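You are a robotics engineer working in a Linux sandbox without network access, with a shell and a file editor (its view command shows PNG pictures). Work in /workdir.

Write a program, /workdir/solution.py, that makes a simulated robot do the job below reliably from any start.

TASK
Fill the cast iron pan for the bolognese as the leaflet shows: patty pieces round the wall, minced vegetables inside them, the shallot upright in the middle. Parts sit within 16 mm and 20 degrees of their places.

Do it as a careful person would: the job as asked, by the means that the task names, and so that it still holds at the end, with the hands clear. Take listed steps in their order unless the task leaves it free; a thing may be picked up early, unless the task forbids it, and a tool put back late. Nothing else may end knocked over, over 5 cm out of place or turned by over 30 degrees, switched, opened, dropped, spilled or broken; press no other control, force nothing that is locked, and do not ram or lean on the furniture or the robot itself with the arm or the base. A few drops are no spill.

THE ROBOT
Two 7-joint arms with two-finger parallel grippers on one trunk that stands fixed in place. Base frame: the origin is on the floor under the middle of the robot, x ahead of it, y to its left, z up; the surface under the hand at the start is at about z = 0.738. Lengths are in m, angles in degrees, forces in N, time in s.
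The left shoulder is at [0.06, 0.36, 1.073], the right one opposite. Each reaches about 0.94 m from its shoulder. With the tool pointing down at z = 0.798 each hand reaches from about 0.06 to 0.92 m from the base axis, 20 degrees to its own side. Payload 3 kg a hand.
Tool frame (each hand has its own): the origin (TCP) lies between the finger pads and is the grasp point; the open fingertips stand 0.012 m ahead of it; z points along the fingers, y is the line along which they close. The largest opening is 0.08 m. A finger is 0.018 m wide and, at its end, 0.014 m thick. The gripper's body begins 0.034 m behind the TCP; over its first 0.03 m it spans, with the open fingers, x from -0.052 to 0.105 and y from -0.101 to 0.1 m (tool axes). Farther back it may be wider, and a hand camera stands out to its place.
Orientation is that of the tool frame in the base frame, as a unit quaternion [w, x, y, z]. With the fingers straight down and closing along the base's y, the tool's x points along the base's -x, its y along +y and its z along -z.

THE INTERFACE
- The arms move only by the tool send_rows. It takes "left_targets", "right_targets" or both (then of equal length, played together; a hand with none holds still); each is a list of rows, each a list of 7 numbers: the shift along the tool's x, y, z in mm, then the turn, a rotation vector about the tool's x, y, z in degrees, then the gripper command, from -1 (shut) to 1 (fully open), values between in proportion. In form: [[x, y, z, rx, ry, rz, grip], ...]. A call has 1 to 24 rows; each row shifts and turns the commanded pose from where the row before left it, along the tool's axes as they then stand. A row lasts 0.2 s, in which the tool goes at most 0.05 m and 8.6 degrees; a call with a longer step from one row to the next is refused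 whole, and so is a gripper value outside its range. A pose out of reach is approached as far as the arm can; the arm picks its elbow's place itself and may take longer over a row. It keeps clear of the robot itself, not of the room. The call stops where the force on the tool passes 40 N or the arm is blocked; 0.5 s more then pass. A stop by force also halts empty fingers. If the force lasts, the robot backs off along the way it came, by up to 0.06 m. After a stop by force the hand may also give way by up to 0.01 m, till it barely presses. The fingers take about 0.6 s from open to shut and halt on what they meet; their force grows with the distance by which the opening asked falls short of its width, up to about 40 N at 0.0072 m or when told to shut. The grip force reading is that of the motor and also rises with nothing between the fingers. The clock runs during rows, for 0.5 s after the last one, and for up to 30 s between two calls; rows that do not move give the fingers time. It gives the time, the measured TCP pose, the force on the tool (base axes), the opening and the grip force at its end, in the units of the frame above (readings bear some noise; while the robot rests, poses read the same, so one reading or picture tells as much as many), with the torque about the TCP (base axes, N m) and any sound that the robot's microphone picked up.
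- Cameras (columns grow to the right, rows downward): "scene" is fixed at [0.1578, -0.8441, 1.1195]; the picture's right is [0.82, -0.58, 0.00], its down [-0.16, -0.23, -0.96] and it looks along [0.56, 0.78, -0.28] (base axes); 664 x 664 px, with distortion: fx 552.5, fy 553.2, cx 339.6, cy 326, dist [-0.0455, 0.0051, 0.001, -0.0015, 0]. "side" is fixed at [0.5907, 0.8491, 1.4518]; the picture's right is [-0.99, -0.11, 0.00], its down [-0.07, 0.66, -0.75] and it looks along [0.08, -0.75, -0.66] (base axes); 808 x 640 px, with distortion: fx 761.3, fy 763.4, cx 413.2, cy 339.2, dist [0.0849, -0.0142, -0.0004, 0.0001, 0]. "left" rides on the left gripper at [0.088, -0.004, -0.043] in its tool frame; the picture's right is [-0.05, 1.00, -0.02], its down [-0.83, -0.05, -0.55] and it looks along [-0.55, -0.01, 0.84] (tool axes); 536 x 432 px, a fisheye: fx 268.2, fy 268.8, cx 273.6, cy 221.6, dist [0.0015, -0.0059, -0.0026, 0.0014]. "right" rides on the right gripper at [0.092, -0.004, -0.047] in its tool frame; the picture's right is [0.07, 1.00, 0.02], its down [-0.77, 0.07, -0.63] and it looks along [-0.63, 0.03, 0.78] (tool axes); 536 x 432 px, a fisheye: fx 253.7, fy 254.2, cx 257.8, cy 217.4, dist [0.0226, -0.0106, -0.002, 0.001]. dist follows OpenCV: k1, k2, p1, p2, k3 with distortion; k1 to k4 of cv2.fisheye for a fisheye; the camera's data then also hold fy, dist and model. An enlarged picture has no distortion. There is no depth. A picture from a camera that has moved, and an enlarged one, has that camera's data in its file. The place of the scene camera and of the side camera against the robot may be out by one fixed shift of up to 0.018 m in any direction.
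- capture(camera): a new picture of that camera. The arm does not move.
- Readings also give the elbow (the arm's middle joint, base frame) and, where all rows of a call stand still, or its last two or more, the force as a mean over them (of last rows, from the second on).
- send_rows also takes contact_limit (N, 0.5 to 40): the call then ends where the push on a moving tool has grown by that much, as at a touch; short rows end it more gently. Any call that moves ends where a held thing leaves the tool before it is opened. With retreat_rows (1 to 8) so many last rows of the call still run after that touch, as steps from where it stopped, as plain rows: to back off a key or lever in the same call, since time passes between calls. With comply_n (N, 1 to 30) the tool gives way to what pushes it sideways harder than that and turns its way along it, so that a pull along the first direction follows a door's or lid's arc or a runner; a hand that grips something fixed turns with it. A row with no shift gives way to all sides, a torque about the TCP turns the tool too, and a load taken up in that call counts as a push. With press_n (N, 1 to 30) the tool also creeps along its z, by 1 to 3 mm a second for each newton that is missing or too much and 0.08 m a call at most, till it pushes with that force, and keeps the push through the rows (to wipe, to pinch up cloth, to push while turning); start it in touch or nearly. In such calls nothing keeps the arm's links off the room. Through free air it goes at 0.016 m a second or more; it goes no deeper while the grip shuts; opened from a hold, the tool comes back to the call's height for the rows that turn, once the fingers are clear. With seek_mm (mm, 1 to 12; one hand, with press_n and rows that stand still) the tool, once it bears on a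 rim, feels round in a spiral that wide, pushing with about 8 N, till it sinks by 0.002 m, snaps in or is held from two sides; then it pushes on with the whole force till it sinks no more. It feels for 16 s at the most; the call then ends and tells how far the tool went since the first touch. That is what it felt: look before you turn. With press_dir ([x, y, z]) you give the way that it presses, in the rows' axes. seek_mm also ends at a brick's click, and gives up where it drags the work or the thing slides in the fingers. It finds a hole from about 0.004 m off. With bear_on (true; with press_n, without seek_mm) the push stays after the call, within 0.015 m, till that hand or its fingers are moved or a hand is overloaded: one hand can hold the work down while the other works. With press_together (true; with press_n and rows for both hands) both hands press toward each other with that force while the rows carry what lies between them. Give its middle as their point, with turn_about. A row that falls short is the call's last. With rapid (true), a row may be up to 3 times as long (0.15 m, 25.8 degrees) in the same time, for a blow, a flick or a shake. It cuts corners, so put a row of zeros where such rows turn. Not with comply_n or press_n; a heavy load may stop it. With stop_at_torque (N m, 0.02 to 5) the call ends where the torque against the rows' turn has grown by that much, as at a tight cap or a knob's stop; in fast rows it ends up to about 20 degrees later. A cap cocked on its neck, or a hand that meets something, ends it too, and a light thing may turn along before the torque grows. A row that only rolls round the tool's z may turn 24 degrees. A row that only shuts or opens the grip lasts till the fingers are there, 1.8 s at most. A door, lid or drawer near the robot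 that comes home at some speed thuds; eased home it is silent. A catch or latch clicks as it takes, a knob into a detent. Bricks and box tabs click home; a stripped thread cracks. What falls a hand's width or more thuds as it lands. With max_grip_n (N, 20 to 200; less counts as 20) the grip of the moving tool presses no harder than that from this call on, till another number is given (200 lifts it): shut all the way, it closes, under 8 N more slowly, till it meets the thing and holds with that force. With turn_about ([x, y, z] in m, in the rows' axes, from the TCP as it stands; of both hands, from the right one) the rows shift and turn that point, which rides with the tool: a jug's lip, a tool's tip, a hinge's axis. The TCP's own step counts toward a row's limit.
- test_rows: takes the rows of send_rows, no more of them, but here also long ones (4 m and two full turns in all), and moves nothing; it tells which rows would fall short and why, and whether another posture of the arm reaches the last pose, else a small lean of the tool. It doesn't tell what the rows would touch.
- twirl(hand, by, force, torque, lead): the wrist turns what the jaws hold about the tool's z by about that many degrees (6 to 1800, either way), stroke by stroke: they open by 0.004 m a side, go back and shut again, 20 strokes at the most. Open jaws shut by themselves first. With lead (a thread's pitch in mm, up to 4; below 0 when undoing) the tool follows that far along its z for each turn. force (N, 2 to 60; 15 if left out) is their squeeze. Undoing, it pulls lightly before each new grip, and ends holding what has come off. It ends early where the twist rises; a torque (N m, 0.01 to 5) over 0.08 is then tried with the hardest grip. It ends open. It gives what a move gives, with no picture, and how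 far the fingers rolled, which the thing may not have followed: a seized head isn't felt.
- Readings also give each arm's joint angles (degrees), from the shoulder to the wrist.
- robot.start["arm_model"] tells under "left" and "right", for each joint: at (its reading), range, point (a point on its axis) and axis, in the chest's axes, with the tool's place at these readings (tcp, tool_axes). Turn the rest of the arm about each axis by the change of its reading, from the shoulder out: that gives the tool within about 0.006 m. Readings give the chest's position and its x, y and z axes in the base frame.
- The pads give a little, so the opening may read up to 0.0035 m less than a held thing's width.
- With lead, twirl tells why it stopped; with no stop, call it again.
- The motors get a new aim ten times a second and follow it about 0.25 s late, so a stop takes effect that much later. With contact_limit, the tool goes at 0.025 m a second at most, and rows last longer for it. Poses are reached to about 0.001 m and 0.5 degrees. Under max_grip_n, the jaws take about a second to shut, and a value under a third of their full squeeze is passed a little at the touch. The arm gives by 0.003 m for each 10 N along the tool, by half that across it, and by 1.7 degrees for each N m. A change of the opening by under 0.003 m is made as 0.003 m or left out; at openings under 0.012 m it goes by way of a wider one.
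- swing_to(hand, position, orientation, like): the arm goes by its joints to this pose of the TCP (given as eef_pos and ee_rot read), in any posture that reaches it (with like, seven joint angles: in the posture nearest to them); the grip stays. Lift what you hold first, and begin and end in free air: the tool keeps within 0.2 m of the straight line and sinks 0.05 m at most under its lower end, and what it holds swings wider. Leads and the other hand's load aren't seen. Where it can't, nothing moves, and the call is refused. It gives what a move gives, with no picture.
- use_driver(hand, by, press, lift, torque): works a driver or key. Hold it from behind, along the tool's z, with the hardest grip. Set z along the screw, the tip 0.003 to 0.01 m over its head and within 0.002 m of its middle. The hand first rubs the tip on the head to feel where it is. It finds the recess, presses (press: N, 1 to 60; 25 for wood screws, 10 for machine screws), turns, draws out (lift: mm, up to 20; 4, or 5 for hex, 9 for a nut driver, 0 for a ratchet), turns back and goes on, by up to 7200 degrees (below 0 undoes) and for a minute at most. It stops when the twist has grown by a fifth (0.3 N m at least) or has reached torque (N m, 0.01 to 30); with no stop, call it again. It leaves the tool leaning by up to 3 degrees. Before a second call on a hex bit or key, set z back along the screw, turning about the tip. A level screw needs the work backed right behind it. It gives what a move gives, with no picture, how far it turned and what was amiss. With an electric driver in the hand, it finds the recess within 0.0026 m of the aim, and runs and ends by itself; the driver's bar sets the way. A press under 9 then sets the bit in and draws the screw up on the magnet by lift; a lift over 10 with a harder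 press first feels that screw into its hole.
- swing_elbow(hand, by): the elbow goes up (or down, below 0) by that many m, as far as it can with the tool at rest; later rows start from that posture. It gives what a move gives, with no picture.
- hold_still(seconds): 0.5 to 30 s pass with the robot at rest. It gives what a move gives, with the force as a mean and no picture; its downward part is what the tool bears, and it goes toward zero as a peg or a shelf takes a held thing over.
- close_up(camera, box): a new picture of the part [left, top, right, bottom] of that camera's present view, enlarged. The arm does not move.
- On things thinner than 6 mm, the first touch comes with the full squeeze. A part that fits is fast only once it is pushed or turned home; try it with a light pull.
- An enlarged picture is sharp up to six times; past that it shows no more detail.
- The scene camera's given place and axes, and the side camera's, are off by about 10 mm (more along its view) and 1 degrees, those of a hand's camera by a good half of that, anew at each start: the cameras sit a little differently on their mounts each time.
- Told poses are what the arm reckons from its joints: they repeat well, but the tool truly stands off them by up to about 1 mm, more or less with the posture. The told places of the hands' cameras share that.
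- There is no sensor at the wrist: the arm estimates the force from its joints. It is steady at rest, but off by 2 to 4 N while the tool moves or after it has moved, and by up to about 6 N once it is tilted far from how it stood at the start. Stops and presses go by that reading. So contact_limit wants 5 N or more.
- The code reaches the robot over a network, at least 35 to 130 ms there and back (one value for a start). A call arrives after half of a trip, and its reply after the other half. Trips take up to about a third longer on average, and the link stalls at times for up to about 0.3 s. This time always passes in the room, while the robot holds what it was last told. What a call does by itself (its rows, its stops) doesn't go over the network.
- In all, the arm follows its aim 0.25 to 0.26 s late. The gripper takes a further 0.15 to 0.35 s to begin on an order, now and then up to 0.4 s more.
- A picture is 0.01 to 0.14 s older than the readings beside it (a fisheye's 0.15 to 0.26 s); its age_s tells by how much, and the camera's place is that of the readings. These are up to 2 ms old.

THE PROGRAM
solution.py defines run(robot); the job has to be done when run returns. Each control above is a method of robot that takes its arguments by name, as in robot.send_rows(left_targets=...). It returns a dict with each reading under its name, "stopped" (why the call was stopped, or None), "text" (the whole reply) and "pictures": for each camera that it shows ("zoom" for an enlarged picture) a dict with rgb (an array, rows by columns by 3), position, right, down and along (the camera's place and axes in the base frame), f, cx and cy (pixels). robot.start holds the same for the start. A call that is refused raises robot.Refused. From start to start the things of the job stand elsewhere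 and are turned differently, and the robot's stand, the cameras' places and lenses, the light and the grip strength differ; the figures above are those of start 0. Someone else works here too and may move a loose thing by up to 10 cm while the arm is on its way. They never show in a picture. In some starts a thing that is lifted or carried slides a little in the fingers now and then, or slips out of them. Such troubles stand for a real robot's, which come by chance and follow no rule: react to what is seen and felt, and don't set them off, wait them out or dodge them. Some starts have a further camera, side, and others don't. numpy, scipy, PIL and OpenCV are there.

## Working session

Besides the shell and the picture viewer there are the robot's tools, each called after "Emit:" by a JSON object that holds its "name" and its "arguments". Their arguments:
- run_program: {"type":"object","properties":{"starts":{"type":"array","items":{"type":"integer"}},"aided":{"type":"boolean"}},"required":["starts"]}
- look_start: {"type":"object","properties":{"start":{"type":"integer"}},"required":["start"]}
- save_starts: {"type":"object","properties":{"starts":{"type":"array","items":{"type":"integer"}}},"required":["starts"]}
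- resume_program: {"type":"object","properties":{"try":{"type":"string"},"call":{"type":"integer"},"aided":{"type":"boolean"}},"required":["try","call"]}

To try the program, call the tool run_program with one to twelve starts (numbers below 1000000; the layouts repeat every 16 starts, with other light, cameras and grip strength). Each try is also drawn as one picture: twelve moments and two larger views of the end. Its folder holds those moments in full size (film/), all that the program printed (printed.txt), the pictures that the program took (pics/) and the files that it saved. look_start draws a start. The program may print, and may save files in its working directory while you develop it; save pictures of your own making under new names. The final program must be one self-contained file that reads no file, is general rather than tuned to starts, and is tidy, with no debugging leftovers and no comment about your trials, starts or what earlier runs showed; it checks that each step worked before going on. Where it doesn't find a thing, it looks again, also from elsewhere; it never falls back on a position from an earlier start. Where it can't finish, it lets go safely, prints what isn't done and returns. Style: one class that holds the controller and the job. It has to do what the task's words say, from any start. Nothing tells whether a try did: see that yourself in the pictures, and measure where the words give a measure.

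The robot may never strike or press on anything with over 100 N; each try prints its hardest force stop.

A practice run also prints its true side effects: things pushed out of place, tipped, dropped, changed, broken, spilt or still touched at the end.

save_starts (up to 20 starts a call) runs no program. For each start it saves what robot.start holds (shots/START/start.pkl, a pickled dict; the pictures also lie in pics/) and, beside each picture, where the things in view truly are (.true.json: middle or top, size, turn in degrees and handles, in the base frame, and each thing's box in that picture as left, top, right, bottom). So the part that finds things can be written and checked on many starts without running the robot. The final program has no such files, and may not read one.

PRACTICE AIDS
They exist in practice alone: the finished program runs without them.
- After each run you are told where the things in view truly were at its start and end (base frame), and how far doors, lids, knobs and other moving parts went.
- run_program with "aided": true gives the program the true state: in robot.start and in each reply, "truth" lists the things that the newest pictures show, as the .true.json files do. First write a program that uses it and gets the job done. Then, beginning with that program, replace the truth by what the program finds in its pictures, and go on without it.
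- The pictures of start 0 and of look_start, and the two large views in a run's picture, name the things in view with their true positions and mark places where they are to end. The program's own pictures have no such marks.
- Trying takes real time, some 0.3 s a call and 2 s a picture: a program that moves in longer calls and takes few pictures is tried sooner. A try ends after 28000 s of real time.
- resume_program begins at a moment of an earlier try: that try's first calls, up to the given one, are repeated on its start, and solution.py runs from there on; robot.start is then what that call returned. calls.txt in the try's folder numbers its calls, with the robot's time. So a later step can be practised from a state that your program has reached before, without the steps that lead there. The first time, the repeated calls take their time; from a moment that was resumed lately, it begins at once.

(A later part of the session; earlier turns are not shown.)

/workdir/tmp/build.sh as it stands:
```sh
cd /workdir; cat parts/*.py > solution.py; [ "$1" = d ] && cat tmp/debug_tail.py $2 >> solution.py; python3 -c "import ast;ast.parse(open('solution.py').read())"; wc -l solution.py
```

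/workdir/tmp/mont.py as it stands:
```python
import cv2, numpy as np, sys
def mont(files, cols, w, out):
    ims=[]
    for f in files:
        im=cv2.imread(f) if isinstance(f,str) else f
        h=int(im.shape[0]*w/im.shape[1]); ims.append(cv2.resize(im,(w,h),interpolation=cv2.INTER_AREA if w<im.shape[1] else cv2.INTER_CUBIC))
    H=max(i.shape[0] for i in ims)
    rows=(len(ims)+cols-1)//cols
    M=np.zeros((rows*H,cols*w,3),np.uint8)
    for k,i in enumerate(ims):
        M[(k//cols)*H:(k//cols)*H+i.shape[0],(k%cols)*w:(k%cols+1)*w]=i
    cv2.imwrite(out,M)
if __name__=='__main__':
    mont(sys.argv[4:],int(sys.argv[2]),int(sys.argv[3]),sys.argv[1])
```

```bash
cd /workdir; sh tmp/build.sh; grep -n "if self.pan else" solution.py; grep -n "give" solution.py; awk 'length>100' solution.py; grep -n -E "open\(|pickle|Debug|truth" solution.py; python3 -m pyflakes solution.py 2>/dev/null; cp solution.py tmp/solution_056.py; rm -rf tmp/parts_056; cp -r parts tmp/parts_056; md5sum solution.py; cat tmp/t_end.py; df -h /workdir | tail -1
```

```text
1458 solution.py
587:        for radius in [self.pan.radius] if self.pan else np.arange(0.12, 0.166, 0.004):
152:    """Distance from a block, given how far beyond each of its faces; below 0 inside."""
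772:        The shallot is too smooth to give true points; it keeps its tilt and rests on a floor.
1031:        A leaning vegetable is pinched a little closer, since it gives way as it is lifted.
1038:        give = 0.001 * (slant > 12 and piece.kind not in ("patty", "shallot"))
1047:            yield holds.but(width=holds.width - give, opening=holds.opening - give)
3b7578d6bfad4bf6c2a751d5171d9423  solution.py
import sys,glob,os
import numpy as np, cv2
from PIL import Image
from mont import mont
ims=[]
for d in sorted(glob.glob(f'../runs/{sys.argv[1]}_start*')):
    z=sorted(glob.glob(d+'/pics/*_zoom.png'))[-1]
    im=np.array(Image.open(z).convert('RGB'))
    im=cv2.resize(im,(400,400),interpolation=cv2.INTER_AREA)
    cv2.putText(im,os.path.basename(d)[4:]+' '+os.path.basename(z),(3,14),0,0.45,(255,0,0),1)
    ims.append(im)
while len(ims)%4: ims.append(0*ims[0])
Image.fromarray(np.vstack([np.hstack(ims[i:i+4]) for i in range(0,len(ims),4)])).save('a.png')
/dev/vda        252G   14G   68G  17% /
```

Emit:
{"name": "run_program", "arguments": {"starts": [16000,16001,16002,16003,16004,16005,16006,16007]}}

```text
start 16000: the program ran to its end; ended at 1275 s after 824 calls; force stops 0; side effects: none; picture: runs/056_start16000/film.png
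truly, at the start (base frame, m): cast iron pan middle [0.706, 0.001, 0.768], turned -88.0 degrees; patty piece middle [0.676, -0.286, 0.76], turned 136.0 degrees; patty piece middle [0.632, 0.413, 0.755], turned -105.0 degrees; patty piece middle [0.55, -0.251, 0.76], turned -131.0 degrees; patty piece middle [0.641, 0.331, 0.76], turned 45.0 degrees; patty piece middle [0.822, -0.355, 0.76], turned 151.0 degrees; patty piece middle [0.624, 0.263, 0.76], turned -9.0 degrees; patty piece middle [0.783, -0.475, 0.75], turned -161.0 degrees; patty piece middle [0.739, 0.45, 0.76], turned 69.0 degrees; patty piece middle [0.682, -0.412, 0.76], turned -92.0 degrees; patty piece middle [0.731, 0.291, 0.76], turned -134.0 degrees; minced carrot portion middle [0.684, -0.232, 0.759], turned -32.0 degrees; minced celery portion middle [0.915, 0.314, 0.759], turned -111.0 degrees; minced onion portion middle [0.607, -0.419, 0.759], turned -65.0 degrees; minced carrot portion middle [0.923, 0.416, 0.754], turned 1.0 degrees; minced celery portion middle [0.838, 0.167, 0.753], turned 89.0 degrees
truly, at the end (base frame, m): cast iron pan middle [0.706, 0.001, 0.768], turned -88.0 degrees; patty piece middle [0.806, -0.031, 0.755], turned 176.0 degrees; patty piece middle [0.646, 0.082, 0.755], turned -6.0 degrees; patty piece middle [0.645, -0.091, 0.755], turned -88.0 degrees; patty piece middle [0.768, 0.087, 0.755], turned -2.0 degrees; patty piece middle [0.707, -0.105, 0.755], turned 140.0 degrees; patty piece middle [0.804, 0.029, 0.755], turned -58.0 degrees; patty piece middle [0.608, -0.034, 0.755], turned 128.0 degrees; patty piece middle [0.707, 0.104, 0.755], turned 39.0 degrees; patty piece middle [0.768, -0.082, 0.755], turned -74.0 degrees; patty piece middle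 [0.605, 0.031, 0.755], turned -164.0 degrees; minced carrot portion middle [0.708, -0.048, 0.754], turned -23.0 degrees; minced celery portion middle [0.666, 0.022, 0.754], turned 10.0 degrees; minced onion portion middle [0.749, 0.021, 0.754], turned -106.0 degrees; minced carrot portion middle [0.707, 0.046, 0.754], turned 16.0 degrees; minced celery portion middle [0.747, -0.024, 0.754], turned 15.0 degrees
Trying again: the patty slipped from the fingers
The pan is filled.

start 16001: the program ran to its end; ended at 1419 s after 912 calls; force stops 0; side effects: none; picture: runs/056_start16001/film.png
truly, at the start (base frame, m): cast iron pan middle [0.658, -0.194, 0.777], turned -94.0 degrees; patty piece middle [0.525, -0.611, 0.768], turned 64.0 degrees; patty piece middle [0.565, 0.025, 0.768], turned -136.0 degrees; patty piece middle [0.64, -0.555, 0.768], turned 100.0 degrees; patty piece middle [0.527, 0.109, 0.768], turned -143.0 degrees; patty piece middle [0.672, -0.646, 0.768], turned 25.0 degrees; patty piece middle [0.648, 0.088, 0.768], turned -171.0 degrees; patty piece middle [0.777, -0.621, 0.768], turned 51.0 degrees; patty piece middle [0.642, 0.161, 0.768], turned -108.0 degrees; patty piece middle [0.639, -0.444, 0.768], turned -126.0 degrees; patty piece middle [0.628, 0.239, 0.768], turned 72.0 degrees; minced carrot portion middle [0.821, -0.487, 0.767], turned -32.0 degrees; minced celery portion middle [0.727, 0.067, 0.767], turned 15.0 degrees; minced onion portion middle [0.808, -0.546, 0.767], turned -22.0 degrees; minced carrot portion middle [0.746, -0.542, 0.767], turned 46.0 degrees; minced celery portion middle [0.861, 0.128, 0.757], turned -175.0 degrees
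truly, at the end (base frame, m): cast iron pan middle [0.658, -0.194, 0.777], turned -94.0 degrees; patty piece middle [0.726, -0.114, 0.763], turned -6.0 degrees; patty piece middle [0.558, -0.158, 0.763], turned 138.0 degrees; patty piece middle [0.713, -0.282, 0.763], turned 121.0 degrees; patty piece middle [0.588, -0.273, 0.763], turned 177.0 degrees; patty piece middle [0.756, -0.237, 0.763], turned 75.0 degrees; patty piece middle [0.663, -0.087, 0.763], turned 177.0 degrees; patty piece middle [0.651, -0.299, 0.763], turned 61.0 degrees; patty piece middle [0.557, -0.223, 0.763], turned -139.0 degrees; patty piece middle [0.758, -0.17, 0.763], turned -146.0 degrees; patty piece middle [0.602, -0.107, 0.763], turned 52.0 degrees; minced carrot portion middle [0.66, -0.148, 0.762], turned -2.0 degrees; minced celery portion middle [0.618, -0.168, 0.762], turned -14.0 degrees; minced onion portion middle [0.701, -0.173, 0.762], turned 7.0 degrees; minced carrot portion middle [0.655, -0.24, 0.762], turned 76.0 degrees; minced celery portion middle [0.696, -0.221, 0.762], turned -175.0 degrees
Trying again: the patty is no longer where it was seen
The pan is filled.

start 16002: the program ran to its end; ended at 1275 s after 852 calls; force stops 0; side effects: none; picture: runs/056_start16002/film.png
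truly, at the start (base frame, m): cast iron pan middle [0.642, -0.071, 0.762], turned -97.0 degrees; patty piece middle [0.563, -0.398, 0.753], turned 102.0 degrees; patty piece middle [0.555, 0.332, 0.753], turned 130.0 degrees; patty piece middle [0.657, -0.368, 0.753], turned -13.0 degrees; patty piece middle [0.495, 0.253, 0.753], turned -152.0 degrees; patty piece middle [0.495, -0.397, 0.753], turned 127.0 degrees; patty piece middle [0.49, 0.305, 0.753], turned 52.0 degrees; patty piece middle [0.712, -0.516, 0.753], turned 31.0 degrees; patty piece middle [0.629, 0.147, 0.753], turned -44.0 degrees; patty piece middle [0.715, -0.471, 0.753], turned 92.0 degrees; patty piece middle [0.544, 0.231, 0.753], turned 117.0 degrees; minced carrot portion middle [0.719, -0.405, 0.752], turned -18.0 degrees; minced celery portion middle [0.565, -0.492, 0.752], turned 58.0 degrees; minced onion portion middle [0.761, 0.342, 0.752], turned 65.0 degrees; minced carrot portion middle [0.612, -0.431, 0.752], turned -17.0 degrees; minced celery portion middle [0.699, 0.352, 0.752], turned -9.0 degrees
truly, at the end (base frame, m): cast iron pan middle [0.642, -0.071, 0.762], turned -97.0 degrees; patty piece middle [0.74, -0.052, 0.749], turned -98.0 degrees; patty piece middle [0.712, 0.005, 0.749], turned 69.0 degrees; patty piece middle [0.693, -0.161, 0.749], turned 18.0 degrees; patty piece middle [0.538, -0.091, 0.749], turned -153.0 degrees; patty piece middle [0.569, -0.145, 0.749], turned 157.0 degrees; patty piece middle [0.59, 0.018, 0.749], turned 43.0 degrees; patty piece middle [0.732, -0.116, 0.749], turned 73.0 degrees; patty piece middle [0.545, -0.031, 0.749], turned -123.0 degrees; patty piece middle [0.628, -0.172, 0.749], turned 112.0 degrees; patty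 piece middle [0.653, 0.032, 0.749], turned 87.0 degrees; minced carrot portion middle [0.646, -0.025, 0.748], turned 11.0 degrees; minced celery portion middle [0.677, -0.1, 0.748], turned 87.0 degrees; minced onion portion middle [0.682, -0.053, 0.748], turned 35.0 degrees; minced carrot portion middle [0.635, -0.117, 0.748], turned 23.0 degrees; minced celery portion middle [0.603, -0.043, 0.748], turned -38.0 degrees
The pan is filled.

start 16003: the program ran to its end; ended at 1361 s after 870 calls; force stops 0; side effects: none; picture: runs/056_start16003/film.png
truly, at the start (base frame, m): cast iron pan middle [0.739, -0.146, 0.761], turned -72.0 degrees; patty piece middle [0.632, -0.492, 0.754], turned 66.0 degrees; patty piece middle [0.524, 0.265, 0.754], turned 94.0 degrees; patty piece middle [0.711, -0.587, 0.754], turned -117.0 degrees; patty piece middle [0.556, 0.127, 0.754], turned 108.0 degrees; patty piece middle [0.905, -0.491, 0.754], turned 128.0 degrees; patty piece middle [0.55, 0.022, 0.749], turned -157.0 degrees; patty piece middle [0.718, -0.501, 0.754], turned -160.0 degrees; patty piece middle [0.668, 0.27, 0.754], turned -86.0 degrees; patty piece middle [0.637, -0.446, 0.754], turned -113.0 degrees; patty piece middle [0.664, 0.089, 0.754], turned -55.0 degrees; minced carrot portion middle [0.786, 0.214, 0.753], turned 33.0 degrees; minced celery portion middle [0.844, -0.461, 0.753], turned 28.0 degrees; minced onion portion middle [0.738, -0.35, 0.748], turned -93.0 degrees; minced carrot portion middle [0.718, 0.271, 0.753], turned -180.0 degrees; minced celery portion middle [0.793, -0.539, 0.753], turned 21.0 degrees
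truly, at the end (base frame, m): cast iron pan middle [0.739, -0.146, 0.761], turned -72.0 degrees; patty piece middle [0.836, -0.147, 0.749], turned 165.0 degrees; patty piece middle [0.818, -0.203, 0.749], turned 55.0 degrees; patty piece middle [0.657, -0.207, 0.749], turned -76.0 degrees; patty piece middle [0.64, -0.146, 0.749], turned -5.0 degrees; patty piece middle [0.816, -0.086, 0.749], turned 155.0 degrees; patty piece middle [0.708, -0.241, 0.749], turned -35.0 degrees; patty piece middle [0.766, -0.052, 0.749], turned -137.0 degrees; patty piece middle [0.657, -0.088, 0.749], turned -117.0 degrees; patty piece middle [0.771, -0.24, 0.749], turned -83.0 degrees; patty piece middle [0.705, -0.052, 0.749], turned -54.0 degrees; minced carrot portion middle [0.723, -0.104, 0.748], turned 3.0 degrees; minced celery portion middle [0.78, -0.155, 0.748], turned 47.0 degrees; minced onion portion middle [0.708, -0.179, 0.748], turned 18.0 degrees; minced carrot portion middle [0.751, -0.188, 0.748], turned 144.0 degrees; minced celery portion middle [0.694, -0.138, 0.748], turned 61.0 degrees
Trying again: the patty is no longer where it was seen
The pan is filled.

start 16004: the program ran to its end; ended at 1230 s after 800 calls; force stops 0; side effects: none; picture: runs/056_start16004/film.png
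truly, at the start (base frame, m): cast iron pan middle [0.684, 0.041, 0.773], turned -81.0 degrees; patty piece middle [0.561, -0.186, 0.767], turned 86.0 degrees; patty piece middle [0.606, 0.418, 0.767], turned 78.0 degrees; patty piece middle [0.608, -0.412, 0.767], turned 63.0 degrees; patty piece middle [0.588, 0.373, 0.767], turned -98.0 degrees; patty piece middle [0.887, -0.255, 0.756], turned -60.0 degrees; patty piece middle [0.639, 0.264, 0.767], turned 22.0 degrees; patty piece middle [0.66, -0.408, 0.767], turned -82.0 degrees; patty piece middle [0.673, 0.379, 0.767], turned -81.0 degrees; patty piece middle [0.787, -0.308, 0.767], turned 176.0 degrees; patty piece middle [0.661, 0.456, 0.767], turned 3.0 degrees; minced carrot portion middle [0.76, -0.375, 0.766], turned -129.0 degrees; minced celery portion middle [0.788, -0.243, 0.766], turned 105.0 degrees; minced onion portion middle [0.8, 0.286, 0.766], turned 96.0 degrees; minced carrot portion middle [0.839, 0.523, 0.766], turned -97.0 degrees; minced celery portion middle [0.781, -0.173, 0.766], turned 41.0 degrees
truly, at the end (base frame, m): cast iron pan middle [0.684, 0.041, 0.773], turned -81.0 degrees; patty piece middle [0.589, 0.057, 0.761], turned 96.0 degrees; patty piece middle [0.726, 0.124, 0.761], turned -73.0 degrees; patty piece middle [0.749, -0.027, 0.761], turned 143.0 degrees; patty piece middle [0.615, 0.108, 0.761], turned -129.0 degrees; patty piece middle [0.635, -0.046, 0.761], turned 169.0 degrees; patty piece middle [0.67, 0.135, 0.761], turned 11.0 degrees; patty piece middle [0.596, -0.002, 0.761], turned -42.0 degrees; patty piece middle [0.776, 0.027, 0.761], turned 180.0 degrees; patty piece middle [0.696, -0.055, 0.761], turned -163.0 degrees; patty piece middle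 [0.768, 0.081, 0.761], turned -66.0 degrees; minced carrot portion middle [0.688, -0.001, 0.76], turned -99.0 degrees; minced celery portion middle [0.723, 0.025, 0.76], turned 126.0 degrees; minced onion portion middle [0.716, 0.066, 0.76], turned 76.0 degrees; minced carrot portion middle [0.675, 0.083, 0.76], turned -107.0 degrees; minced celery portion middle [0.643, 0.057, 0.76], turned 61.0 degrees
The pan is filled.

start 16005: the program ran to its end; ended at 1666 s after 1125 calls; force stops 0; side effects: none; picture: runs/056_start16005/film.png
truly, at the start (base frame, m): cast iron pan middle [0.669, -0.013, 0.766], turned -83.0 degrees; patty piece middle [0.847, -0.302, 0.759], turned -84.0 degrees; patty piece middle [0.535, 0.372, 0.759], turned -62.0 degrees; patty piece middle [0.704, -0.41, 0.759], turned 122.0 degrees; patty piece middle [0.514, 0.278, 0.759], turned -54.0 degrees; patty piece middle [0.656, -0.374, 0.759], turned 44.0 degrees; patty piece middle [0.554, 0.208, 0.759], turned -61.0 degrees; patty piece middle [0.615, -0.41, 0.759], turned -37.0 degrees; patty piece middle [0.647, 0.386, 0.759], turned 20.0 degrees; patty piece middle [0.891, -0.368, 0.759], turned 172.0 degrees; patty piece middle [0.639, 0.204, 0.759], turned -118.0 degrees; minced carrot portion middle [0.743, 0.426, 0.758], turned 3.0 degrees; minced celery portion middle [0.703, -0.332, 0.758], turned 83.0 degrees; minced onion portion middle [0.727, -0.225, 0.758], turned -59.0 degrees; minced carrot portion middle [0.8, 0.415, 0.758], turned 105.0 degrees; minced celery portion middle [0.789, 0.234, 0.758], turned 174.0 degrees
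truly, at the end (base frame, m): cast iron pan middle [0.669, -0.013, 0.766], turned -83.0 degrees; patty piece middle [0.765, -0.031, 0.754], turned -62.0 degrees; patty piece middle [0.573, 0.005, 0.754], turned -102.0 degrees; patty piece middle [0.734, -0.083, 0.754], turned 153.0 degrees; patty piece middle [0.657, 0.081, 0.754], turned -85.0 degrees; patty piece middle [0.583, -0.054, 0.754], turned 84.0 degrees; patty piece middle [0.603, 0.058, 0.754], turned -82.0 degrees; patty piece middle [0.621, -0.098, 0.754], turned -7.0 degrees; patty piece middle [0.715, 0.071, 0.754], turned -42.0 degrees; patty piece middle [0.679, -0.107, 0.754], turned 132.0 degrees; patty piece middle [0.757, 0.027, 0.754], turned -168.0 degrees; minced carrot portion middle [0.675, -0.055, 0.753], turned -38.0 degrees; minced celery portion middle [0.708, -0.03, 0.753], turned 104.0 degrees; minced onion portion middle [0.704, 0.011, 0.753], turned -88.0 degrees; minced carrot portion middle [0.664, 0.03, 0.753], turned 76.0 degrees; minced celery portion middle [0.629, 0.003, 0.753], turned 144.0 degrees
The pan is filled.

start 16006: the program ran to its end; ended at 1392 s after 914 calls; force stops 0; side effects: none; picture: runs/056_start16006/film.png
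truly, at the start (base frame, m): cast iron pan middle [0.687, -0.111, 0.772], turned -77.0 degrees; patty piece middle [0.599, -0.327, 0.763], turned 64.0 degrees; patty piece middle [0.698, 0.135, 0.763], turned 95.0 degrees; patty piece middle [0.65, -0.365, 0.763], turned -151.0 degrees; patty piece middle [0.654, 0.278, 0.763], turned 42.0 degrees; patty piece middle [0.638, -0.424, 0.763], turned 40.0 degrees; patty piece middle [0.597, 0.179, 0.763], turned 131.0 degrees; patty piece middle [0.79, -0.557, 0.763], turned 83.0 degrees; patty piece middle [0.739, 0.306, 0.763], turned 163.0 degrees; patty piece middle [0.696, -0.424, 0.763], turned -84.0 degrees; patty piece middle [0.765, 0.163, 0.763], turned 80.0 degrees; minced carrot portion middle [0.813, -0.469, 0.762], turned -166.0 degrees; minced celery portion middle [0.672, -0.543, 0.762], turned -46.0 degrees; minced onion portion middle [0.628, -0.545, 0.762], turned 56.0 degrees; minced carrot portion middle [0.924, 0.185, 0.752], turned -17.0 degrees; minced celery portion middle [0.816, 0.325, 0.762], turned 54.0 degrees
truly, at the end (base frame, m): cast iron pan middle [0.687, -0.111, 0.772], turned -77.0 degrees; patty piece middle [0.595, -0.165, 0.759], turned 173.0 degrees; patty piece middle [0.777, -0.058, 0.759], turned -156.0 degrees; patty piece middle [0.647, -0.208, 0.759], turned -142.0 degrees; patty piece middle [0.661, -0.009, 0.759], turned 23.0 degrees; patty piece middle [0.765, -0.182, 0.759], turned 121.0 degrees; patty piece middle [0.58, -0.101, 0.759], turned 103.0 degrees; patty piece middle [0.709, -0.214, 0.759], turned 103.0 degrees; patty piece middle [0.606, -0.041, 0.759], turned 125.0 degrees; patty piece middle [0.793, -0.122, 0.759], turned -54.0 degrees; patty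 piece middle [0.73, -0.013, 0.759], turned 71.0 degrees; minced carrot portion middle [0.7, -0.16, 0.758], turned -136.0 degrees; minced celery portion middle [0.732, -0.127, 0.758], turned -16.0 degrees; minced onion portion middle [0.652, -0.145, 0.758], turned 94.0 degrees; minced carrot portion middle [0.675, -0.065, 0.758], turned 13.0 degrees; minced celery portion middle [0.642, -0.098, 0.758], turned 14.0 degrees
The pan is filled.

start 16007: the program ran to its end; ended at 1321 s after 853 calls; force stops 0; side effects: none; picture: runs/056_start16007/film.png
truly, at the start (base frame, m): cast iron pan middle [0.632, -0.036, 0.772], turned -92.0 degrees; patty piece middle [0.442, -0.429, 0.765], turned 124.0 degrees; patty piece middle [0.547, 0.417, 0.765], turned -58.0 degrees; patty piece middle [0.701, -0.404, 0.765], turned -176.0 degrees; patty piece middle [0.636, 0.398, 0.765], turned -89.0 degrees; patty piece middle [0.552, -0.289, 0.765], turned 161.0 degrees; patty piece middle [0.625, 0.355, 0.765], turned 6.0 degrees; patty piece middle [0.666, -0.326, 0.765], turned 76.0 degrees; patty piece middle [0.605, 0.206, 0.765], turned -134.0 degrees; patty piece middle [0.539, -0.227, 0.765], turned -17.0 degrees; patty piece middle [0.523, 0.306, 0.765], turned -65.0 degrees; minced carrot portion middle [0.789, -0.328, 0.764], turned 99.0 degrees; minced celery portion middle [0.578, -0.363, 0.764], turned 177.0 degrees; minced onion portion middle [0.569, -0.448, 0.764], turned 5.0 degrees; minced carrot portion middle [0.735, 0.436, 0.755], turned -17.0 degrees; minced celery portion middle [0.826, 0.363, 0.764], turned -141.0 degrees
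truly, at the end (base frame, m): cast iron pan middle [0.632, -0.036, 0.772], turned -92.0 degrees; patty piece middle [0.574, -0.11, 0.761], turned -175.0 degrees; patty piece middle [0.722, -0.012, 0.761], turned -48.0 degrees; patty piece middle [0.541, -0.06, 0.761], turned -135.0 degrees; patty piece middle [0.583, 0.041, 0.761], turned -119.0 degrees; patty piece middle [0.627, -0.13, 0.761], turned -119.0 degrees; patty piece middle [0.691, 0.037, 0.761], turned -54.0 degrees; patty piece middle [0.682, -0.114, 0.761], turned 96.0 degrees; patty piece middle [0.638, 0.058, 0.761], turned -175.0 degrees; patty piece middle [0.722, -0.07, 0.761], turned 74.0 degrees; patty piece middle [0.545, -0.004, 0.761], turned -95.0 degrees; minced carrot portion middle [0.629, -0.078, 0.76], turned 139.0 degrees; minced celery portion middle [0.67, -0.06, 0.76], turned -123.0 degrees; minced onion portion middle [0.595, -0.055, 0.76], turned 45.0 degrees; minced carrot portion middle [0.633, 0.005, 0.76], turned -7.0 degrees; minced celery portion middle [0.597, -0.013, 0.76], turned 179.0 degrees
The pan is filled.
```

```bash
cd /workdir/tmp; python3 t_end.py 056; ls ../runs/056_start16000 ../runs/056_start16000/film
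```

```text
../runs/056_start16000:
calls.txt
film
film.png
pics
printed.txt
solution.py

../runs/056_start16000/film:
00_0s.png
01_36s.png
02_87s.png
03_144s.png
04_209s.png
05_291s.png
06_453s.png
07_624s.png
08_773s.png
09_907s.png
10_1118s.png
11_1275s.png
```

View /workdir/tmp/a.png

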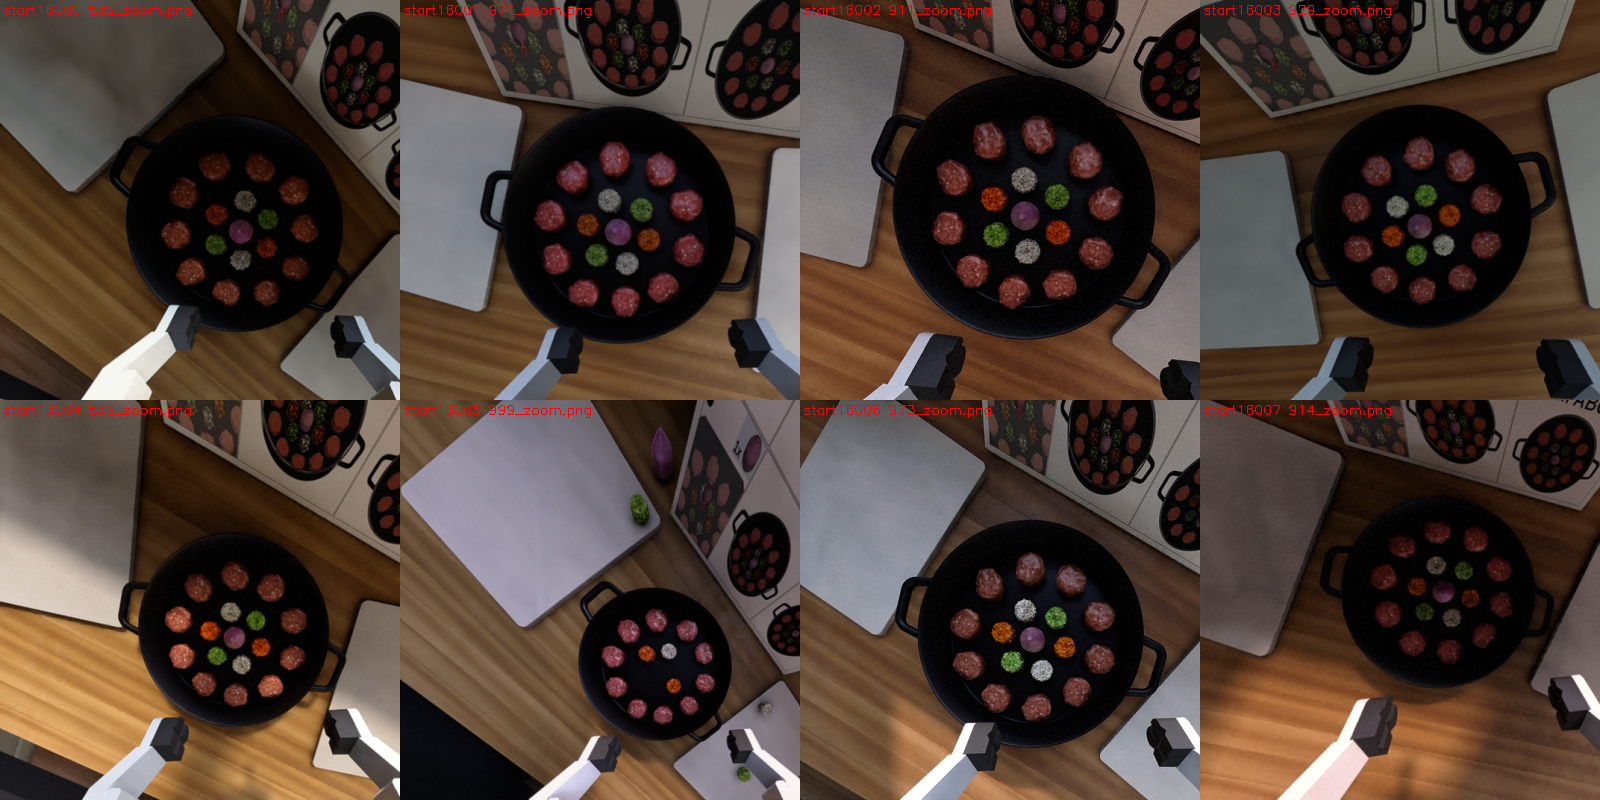

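```bash
cd /workdir/tmp; sed -i "s|z=sorted(glob.glob(d+'/pics/\*_zoom.png'))\[-1\]|z=max(glob.glob(d+'/pics/*_zoom.png'),key=lambda f:int(os.path.basename(f).split('_')[0]))|" t_end.py; grep -n "z=" t_end.py
```

```text
7:    z=max(glob.glob(d+'/pics/*_zoom.png'),key=lambda f:int(os.path.basename(f).split('_')[0]))
```

Emit:
{"name": "run_program", "arguments": {"starts": [16008,16009,16010,16011,16012,16013,16014,16015]}}

```text
start 16008: the program ran to its end; ended at 1212 s after 816 calls; force stops 0; side effects: none; picture: runs/057_start16008/film.png
truly, at the start (base frame, m): cast iron pan middle [0.683, -0.066, 0.769], turned -84.0 degrees; patty piece middle [0.543, -0.299, 0.761], turned 41.0 degrees; patty piece middle [0.654, 0.384, 0.761], turned -82.0 degrees; patty piece middle [0.504, -0.483, 0.761], turned -59.0 degrees; patty piece middle [0.679, 0.255, 0.761], turned -69.0 degrees; patty piece middle [0.6, -0.442, 0.761], turned -104.0 degrees; patty piece middle [0.616, 0.183, 0.761], turned -139.0 degrees; patty piece middle [0.589, -0.495, 0.761], turned -90.0 degrees; patty piece middle [0.752, 0.282, 0.761], turned 67.0 degrees; patty piece middle [0.733, -0.524, 0.761], turned 87.0 degrees; patty piece middle [0.707, 0.195, 0.761], turned 61.0 degrees; minced carrot portion middle [0.515, -0.332, 0.76], turned -32.0 degrees; minced celery portion middle [0.614, -0.361, 0.76], turned -178.0 degrees; minced onion portion middle [0.826, -0.397, 0.75], turned 14.0 degrees; minced carrot portion middle [0.862, 0.163, 0.76], turned -157.0 degrees; minced celery portion middle [0.848, 0.315, 0.76], turned 22.0 degrees
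truly, at the end (base frame, m): cast iron pan middle [0.683, -0.066, 0.769], turned -84.0 degrees; patty piece middle [0.748, -0.14, 0.756], turned 90.0 degrees; patty piece middle [0.618, 0.007, 0.756], turned -112.0 degrees; patty piece middle [0.632, -0.154, 0.756], turned -10.0 degrees; patty piece middle [0.776, -0.028, 0.756], turned -109.0 degrees; patty piece middle [0.692, -0.168, 0.756], turned -76.0 degrees; patty piece middle [0.585, -0.046, 0.756], turned -162.0 degrees; patty piece middle [0.783, -0.09, 0.756], turned 30.0 degrees; patty piece middle [0.737, 0.021, 0.756], turned 46.0 degrees; patty piece middle [0.592, -0.107, 0.756], turned 126.0 degrees; patty piece middle [0.673, 0.035, 0.756], turned 51.0 degrees; minced carrot portion middle [0.687, -0.111, 0.755], turned 27.0 degrees; minced celery portion middle [0.725, -0.09, 0.755], turned 178.0 degrees; minced onion portion middle [0.647, -0.094, 0.755], turned -16.0 degrees; minced carrot portion middle [0.679, -0.024, 0.755], turned -117.0 degrees; minced celery portion middle [0.643, -0.049, 0.755], turned -7.0 degrees
The pan is filled.

start 16009: the program ran to its end; ended at 1281 s after 866 calls; force stops 0; side effects: none; picture: runs/057_start16009/film.png
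truly, at the start (base frame, m): cast iron pan middle [0.724, -0.046, 0.771], turned -81.0 degrees; patty piece middle [0.67, -0.263, 0.764], turned -126.0 degrees; patty piece middle [0.669, 0.296, 0.764], turned 53.0 degrees; patty piece middle [0.848, -0.383, 0.764], turned 163.0 degrees; patty piece middle [0.551, 0.259, 0.764], turned 93.0 degrees; patty piece middle [0.662, -0.471, 0.764], turned 155.0 degrees; patty piece middle [0.662, 0.155, 0.764], turned 111.0 degrees; patty piece middle [0.778, -0.281, 0.764], turned 142.0 degrees; patty piece middle [0.559, 0.141, 0.764], turned 114.0 degrees; patty piece middle [0.673, -0.376, 0.764], turned -35.0 degrees; patty piece middle [0.635, 0.395, 0.764], turned 159.0 degrees; minced carrot portion middle [0.759, -0.483, 0.763], turned 93.0 degrees; minced celery portion middle [0.919, -0.257, 0.763], turned -79.0 degrees; minced onion portion middle [0.854, -0.455, 0.763], turned 8.0 degrees; minced carrot portion middle [0.751, 0.455, 0.753], turned -5.0 degrees; minced celery portion middle [0.794, 0.175, 0.763], turned 142.0 degrees
truly, at the end (base frame, m): cast iron pan middle [0.724, -0.046, 0.771], turned -81.0 degrees; patty piece middle [0.679, -0.138, 0.759], turned -115.0 degrees; patty piece middle [0.714, 0.052, 0.759], turned 35.0 degrees; patty piece middle [0.826, -0.064, 0.759], turned -167.0 degrees; patty piece middle [0.776, 0.044, 0.759], turned 63.0 degrees; patty piece middle [0.637, -0.09, 0.759], turned -166.0 degrees; patty piece middle [0.817, -0.005, 0.759], turned -140.0 degrees; patty piece middle [0.741, -0.146, 0.759], turned 153.0 degrees; patty piece middle [0.631, -0.03, 0.759], turned 96.0 degrees; patty piece middle [0.798, -0.12, 0.759], turned -15.0 degrees; patty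 piece middle [0.659, 0.024, 0.759], turned 122.0 degrees; minced carrot portion middle [0.733, -0.093, 0.758], turned 124.0 degrees; minced celery portion middle [0.766, -0.062, 0.758], turned -68.0 degrees; minced onion portion middle [0.693, -0.075, 0.758], turned -63.0 degrees; minced carrot portion middle [0.722, -0.003, 0.758], turned -44.0 degrees; minced celery portion middle [0.685, -0.03, 0.758], turned 103.0 degrees
The pan is filled.

start 16010: the program ran to its end; ended at 1297 s after 829 calls; force stops 0; side effects: none; picture: runs/057_start16010/film.png
truly, at the start (base frame, m): cast iron pan middle [0.684, -0.076, 0.772], turned -89.0 degrees; patty piece middle [0.685, -0.378, 0.764], turned 12.0 degrees; patty piece middle [0.62, 0.344, 0.764], turned 147.0 degrees; patty piece middle [0.469, -0.41, 0.764], turned -129.0 degrees; patty piece middle [0.713, 0.144, 0.764], turned -58.0 degrees; patty piece middle [0.623, -0.3, 0.764], turned -48.0 degrees; patty piece middle [0.616, 0.134, 0.764], turned 122.0 degrees; patty piece middle [0.553, -0.492, 0.764], turned -107.0 degrees; patty piece middle [0.588, 0.165, 0.764], turned 117.0 degrees; patty piece middle [0.529, -0.311, 0.764], turned 56.0 degrees; patty piece middle [0.687, 0.357, 0.764], turned -94.0 degrees; minced carrot portion middle [0.854, 0.145, 0.763], turned -35.0 degrees; minced celery portion middle [0.737, -0.456, 0.763], turned -61.0 degrees; minced onion portion middle [0.756, 0.246, 0.763], turned -10.0 degrees; minced carrot portion middle [0.687, -0.467, 0.763], turned -34.0 degrees; minced celery portion middle [0.864, 0.317, 0.763], turned 1.0 degrees
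truly, at the end (base frame, m): cast iron pan middle [0.684, -0.076, 0.772], turned -89.0 degrees; patty piece middle [0.779, -0.106, 0.76], turned 31.0 degrees; patty piece middle [0.622, 0.004, 0.76], turned 116.0 degrees; patty piece middle [0.743, -0.156, 0.76], turned -69.0 degrees; patty piece middle [0.737, 0.004, 0.76], turned -68.0 degrees; patty piece middle [0.685, -0.176, 0.76], turned -16.0 degrees; patty piece middle [0.589, -0.048, 0.76], turned 113.0 degrees; patty piece middle [0.626, -0.16, 0.76], turned -36.0 degrees; patty piece middle [0.679, 0.024, 0.76], turned 107.0 degrees; patty piece middle [0.592, -0.109, 0.76], turned 76.0 degrees; patty piece middle [0.774, -0.043, 0.76], turned -144.0 degrees; minced carrot portion middle [0.68, -0.033, 0.759], turned 15.0 degrees; minced celery portion middle [0.721, -0.098, 0.759], turned -21.0 degrees; minced onion portion middle [0.72, -0.053, 0.759], turned -31.0 degrees; minced carrot portion middle [0.683, -0.12, 0.759], turned 16.0 degrees; minced celery portion middle [0.644, -0.056, 0.759], turned 90.0 degrees
The pan is filled.

start 16011: the program ran to its end; ended at 1276 s after 853 calls; force stops 0; side effects: none; picture: runs/057_start16011/film.png
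truly, at the start (base frame, m): cast iron pan middle [0.704, -0.046, 0.763], turned -71.0 degrees; patty piece middle [0.766, -0.484, 0.755], turned 138.0 degrees; patty piece middle [0.561, 0.408, 0.755], turned 169.0 degrees; patty piece middle [0.613, -0.373, 0.755], turned 142.0 degrees; patty piece middle [0.56, 0.296, 0.755], turned 169.0 degrees; patty piece middle [0.655, -0.447, 0.755], turned 144.0 degrees; patty piece middle [0.6, 0.174, 0.755], turned 6.0 degrees; patty piece middle [0.838, -0.46, 0.755], turned 154.0 degrees; patty piece middle [0.529, 0.178, 0.755], turned -136.0 degrees; patty piece middle [0.708, -0.301, 0.755], turned -164.0 degrees; patty piece middle [0.68, 0.394, 0.755], turned -14.0 degrees; minced carrot portion middle [0.871, -0.349, 0.754], turned -58.0 degrees; minced celery portion middle [0.854, -0.277, 0.754], turned 164.0 degrees; minced onion portion middle [0.758, 0.385, 0.754], turned -108.0 degrees; minced carrot portion middle [0.711, 0.163, 0.754], turned 179.0 degrees; minced celery portion middle [0.889, -0.436, 0.754], turned -117.0 degrees
truly, at the end (base frame, m): cast iron pan middle [0.704, -0.046, 0.763], turned -71.0 degrees; patty piece middle [0.803, -0.046, 0.751], turned -164.0 degrees; patty piece middle [0.602, -0.049, 0.751], turned 118.0 degrees; patty piece middle [0.785, -0.106, 0.751], turned -119.0 degrees; patty piece middle [0.624, 0.012, 0.751], turned 138.0 degrees; patty piece middle [0.622, -0.106, 0.751], turned -176.0 degrees; patty piece middle [0.672, 0.049, 0.751], turned -15.0 degrees; patty piece middle [0.736, -0.143, 0.751], turned 103.0 degrees; patty piece middle [0.785, 0.014, 0.751], turned -146.0 degrees; patty piece middle [0.673, -0.143, 0.751], turned -154.0 degrees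; patty piece middle [0.733, 0.049, 0.751], turned -34.0 degrees; minced carrot portion middle [0.718, -0.09, 0.75], turned -137.0 degrees; minced celery portion middle [0.659, -0.037, 0.75], turned -136.0 degrees; minced onion portion middle [0.674, -0.081, 0.75], turned -148.0 degrees; minced carrot portion middle [0.688, -0.003, 0.75], turned 179.0 degrees; minced celery portion middle [0.748, -0.055, 0.75], turned -117.0 degrees
The pan is filled.

start 16012: the program ran to its end; ended at 1289 s after 837 calls; force stops 0; side effects: none; picture: runs/057_start16012/film.png
truly, at the start (base frame, m): cast iron pan middle [0.691, -0.165, 0.777], turned -86.0 degrees; patty piece middle [0.553, -0.395, 0.763], turned 98.0 degrees; patty piece middle [0.615, 0.248, 0.768], turned 82.0 degrees; patty piece middle [0.577, -0.517, 0.768], turned -65.0 degrees; patty piece middle [0.636, 0.056, 0.768], turned -42.0 degrees; patty piece middle [0.713, -0.544, 0.768], turned 122.0 degrees; patty piece middle [0.553, 0.08, 0.768], turned -108.0 degrees; patty piece middle [0.733, -0.381, 0.768], turned 83.0 degrees; patty piece middle [0.677, 0.208, 0.768], turned -29.0 degrees; patty piece middle [0.864, -0.452, 0.768], turned -165.0 degrees; patty piece middle [0.571, 0.156, 0.768], turned 40.0 degrees; minced carrot portion middle [0.843, 0.172, 0.766], turned 178.0 degrees; minced celery portion middle [0.782, 0.064, 0.766], turned 167.0 degrees; minced onion portion middle [0.768, -0.539, 0.766], turned 0.0 degrees; minced carrot portion middle [0.818, -0.474, 0.766], turned 17.0 degrees; minced celery portion middle [0.761, -0.605, 0.766], turned 176.0 degrees
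truly, at the end (base frame, m): cast iron pan middle [0.691, -0.165, 0.777], turned -86.0 degrees; patty piece middle [0.64, -0.251, 0.764], turned 57.0 degrees; patty piece middle [0.625, -0.087, 0.764], turned 53.0 degrees; patty piece middle [0.746, -0.078, 0.764], turned -105.0 degrees; patty piece middle [0.593, -0.143, 0.764], turned -111.0 degrees; patty piece middle [0.701, -0.268, 0.764], turned 142.0 degrees; patty piece middle [0.787, -0.125, 0.764], turned -128.0 degrees; patty piece middle [0.789, -0.189, 0.764], turned 116.0 degrees; patty piece middle [0.595, -0.204, 0.764], turned -59.0 degrees; patty piece middle [0.758, -0.241, 0.764], turned 155.0 degrees; patty piece middle [0.686, -0.065, 0.764], turned 21.0 degrees; minced carrot portion middle [0.687, -0.119, 0.763], turned -113.0 degrees; minced celery portion middle [0.65, -0.145, 0.763], turned 107.0 degrees; minced onion portion middle [0.655, -0.19, 0.763], turned 29.0 degrees; minced carrot portion middle [0.695, -0.21, 0.763], turned 37.0 degrees; minced celery portion middle [0.734, -0.184, 0.763], turned -145.0 degrees
The pan is filled.

start 16013: the program ran to its end; ended at 1286 s after 868 calls; force stops 0; side effects: none; picture: runs/057_start16013/film.png
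truly, at the start (base frame, m): cast iron pan middle [0.662, -0.061, 0.76], turned -85.0 degrees; patty piece middle [0.652, -0.302, 0.753], turned -151.0 degrees; patty piece middle [0.621, 0.336, 0.753], turned 163.0 degrees; patty piece middle [0.62, -0.431, 0.753], turned 54.0 degrees; patty piece middle [0.553, 0.188, 0.753], turned -27.0 degrees; patty piece middle [0.577, -0.496, 0.753], turned 106.0 degrees; patty piece middle [0.676, 0.177, 0.753], turned 113.0 degrees; patty piece middle [0.793, -0.314, 0.753], turned 53.0 degrees; patty piece middle [0.65, 0.225, 0.753], turned -68.0 degrees; patty piece middle [0.652, -0.481, 0.753], turned 18.0 degrees; patty piece middle [0.479, 0.224, 0.743], turned 12.0 degrees; minced carrot portion middle [0.576, -0.339, 0.752], turned 100.0 degrees; minced celery portion middle [0.78, -0.427, 0.752], turned -153.0 degrees; minced onion portion middle [0.842, -0.402, 0.752], turned 93.0 degrees; minced carrot portion middle [0.762, 0.17, 0.752], turned 112.0 degrees; minced celery portion middle [0.816, 0.262, 0.742], turned -154.0 degrees
truly, at the end (base frame, m): cast iron pan middle [0.662, -0.061, 0.76], turned -85.0 degrees; patty piece middle [0.614, -0.145, 0.748], turned -131.0 degrees; patty piece middle [0.655, 0.033, 0.748], turned 113.0 degrees; patty piece middle [0.725, -0.132, 0.748], turned 135.0 degrees; patty piece middle [0.571, -0.041, 0.748], turned -26.0 degrees; patty piece middle [0.755, -0.083, 0.748], turned 136.0 degrees; patty piece middle [0.6, 0.011, 0.748], turned 103.0 degrees; patty piece middle [0.672, -0.157, 0.748], turned 63.0 degrees; patty piece middle [0.751, -0.024, 0.748], turned -149.0 degrees; patty piece middle [0.578, -0.099, 0.748], turned 57.0 degrees; patty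 piece middle [0.711, 0.02, 0.748], turned -98.0 degrees; minced carrot portion middle [0.666, -0.105, 0.747], turned 119.0 degrees; minced celery portion middle [0.7, -0.08, 0.747], turned -121.0 degrees; minced onion portion middle [0.628, -0.086, 0.747], turned -7.0 degrees; minced carrot portion middle [0.66, -0.017, 0.747], turned 103.0 degrees; minced celery portion middle [0.623, -0.045, 0.747], turned -115.0 degrees
The pan is filled.

start 16014: the program ran to its end; ended at 1290 s after 840 calls; force stops 0; side effects: none; picture: runs/057_start16014/film.png
truly, at the start (base frame, m): cast iron pan middle [0.723, -0.09, 0.776], turned -96.0 degrees; patty piece middle [0.906, -0.355, 0.768], turned -31.0 degrees; patty piece middle [0.642, 0.338, 0.768], turned 68.0 degrees; patty piece middle [0.674, -0.418, 0.768], turned 109.0 degrees; patty piece middle [0.591, 0.25, 0.768], turned 108.0 degrees; patty piece middle [0.749, -0.517, 0.768], turned -14.0 degrees; patty piece middle [0.588, 0.161, 0.768], turned -139.0 degrees; patty piece middle [0.634, -0.373, 0.768], turned -67.0 degrees; patty piece middle [0.682, 0.129, 0.768], turned 165.0 degrees; patty piece middle [0.718, -0.317, 0.768], turned 22.0 degrees; patty piece middle [0.651, 0.198, 0.768], turned -112.0 degrees; minced carrot portion middle [0.745, 0.259, 0.767], turned -51.0 degrees; minced celery portion middle [0.816, 0.286, 0.767], turned -45.0 degrees; minced onion portion middle [0.663, -0.542, 0.767], turned 24.0 degrees; minced carrot portion middle [0.692, -0.502, 0.767], turned 12.0 degrees; minced celery portion middle [0.759, 0.394, 0.758], turned -72.0 degrees
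truly, at the end (base frame, m): cast iron pan middle [0.723, -0.09, 0.776], turned -96.0 degrees; patty piece middle [0.818, -0.069, 0.763], turned -22.0 degrees; patty piece middle [0.636, -0.05, 0.763], turned 40.0 degrees; patty piece middle [0.712, -0.185, 0.763], turned 130.0 degrees; patty piece middle [0.674, -0.003, 0.763], turned 88.0 degrees; patty piece middle [0.787, -0.017, 0.763], turned -3.0 degrees; patty piece middle [0.732, 0.008, 0.763], turned -149.0 degrees; patty piece middle [0.814, -0.13, 0.763], turned 32.0 degrees; patty piece middle [0.658, -0.162, 0.763], turned 145.0 degrees; patty piece middle [0.771, -0.175, 0.763], turned 32.0 degrees; patty piece middle [0.627, -0.112, 0.763], turned -151.0 degrees; minced carrot portion middle [0.728, -0.046, 0.763], turned -71.0 degrees; minced celery portion middle [0.758, -0.115, 0.763], turned -115.0 degrees; minced onion portion middle [0.682, -0.109, 0.763], turned 55.0 degrees; minced carrot portion middle [0.717, -0.134, 0.763], turned 42.0 degrees; minced celery portion middle [0.689, -0.063, 0.763], turned -122.0 degrees
The pan is filled.

start 16015: the program ran to its end; ended at 1255 s after 809 calls; force stops 0; side effects: none; picture: runs/057_start16015/film.png
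truly, at the start (base frame, m): cast iron pan middle [0.697, 0.0, 0.758], turned -92.0 degrees; patty piece middle [0.8, -0.322, 0.751], turned 132.0 degrees; patty piece middle [0.632, 0.376, 0.751], turned 16.0 degrees; patty piece middle [0.889, -0.359, 0.751], turned -69.0 degrees; patty piece middle [0.69, 0.311, 0.751], turned -149.0 degrees; patty piece middle [0.633, -0.421, 0.751], turned 60.0 degrees; patty piece middle [0.547, 0.207, 0.746], turned 122.0 degrees; patty piece middle [0.822, -0.205, 0.751], turned 10.0 degrees; patty piece middle [0.59, 0.313, 0.751], turned 53.0 degrees; patty piece middle [0.668, -0.381, 0.751], turned 52.0 degrees; patty piece middle [0.608, 0.238, 0.751], turned -170.0 degrees; minced carrot portion middle [0.786, 0.347, 0.751], turned -170.0 degrees; minced celery portion middle [0.732, -0.301, 0.751], turned -10.0 degrees; minced onion portion middle [0.88, -0.268, 0.751], turned 42.0 degrees; minced carrot portion middle [0.736, 0.486, 0.74], turned -155.0 degrees; minced celery portion middle [0.807, 0.388, 0.751], turned -69.0 degrees
truly, at the end (base frame, m): cast iron pan middle [0.697, 0.0, 0.758], turned -92.0 degrees; patty piece middle [0.607, -0.026, 0.746], turned 163.0 degrees; patty piece middle [0.79, 0.023, 0.746], turned -83.0 degrees; patty piece middle [0.69, -0.097, 0.746], turned -149.0 degrees; patty piece middle [0.759, 0.069, 0.746], turned -170.0 degrees; patty piece middle [0.75, -0.082, 0.746], turned 120.0 degrees; patty piece middle [0.706, 0.095, 0.746], turned 121.0 degrees; patty piece middle [0.79, -0.035, 0.746], turned 30.0 degrees; patty piece middle [0.647, 0.078, 0.746], turned 15.0 degrees; patty piece middle [0.639, -0.074, 0.746], turned 82.0 degrees; patty piece middle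 [0.611, 0.031, 0.746], turned 170.0 degrees; minced carrot portion middle [0.696, -0.044, 0.745], turned 160.0 degrees; minced celery portion middle [0.734, -0.026, 0.745], turned 11.0 degrees; minced onion portion middle [0.66, -0.02, 0.745], turned -29.0 degrees; minced carrot portion middle [0.702, 0.04, 0.745], turned 156.0 degrees; minced celery portion middle [0.664, 0.021, 0.745], turned -119.0 degrees
Trying again: the patty is no longer where it was seen
The pan is filled.
```

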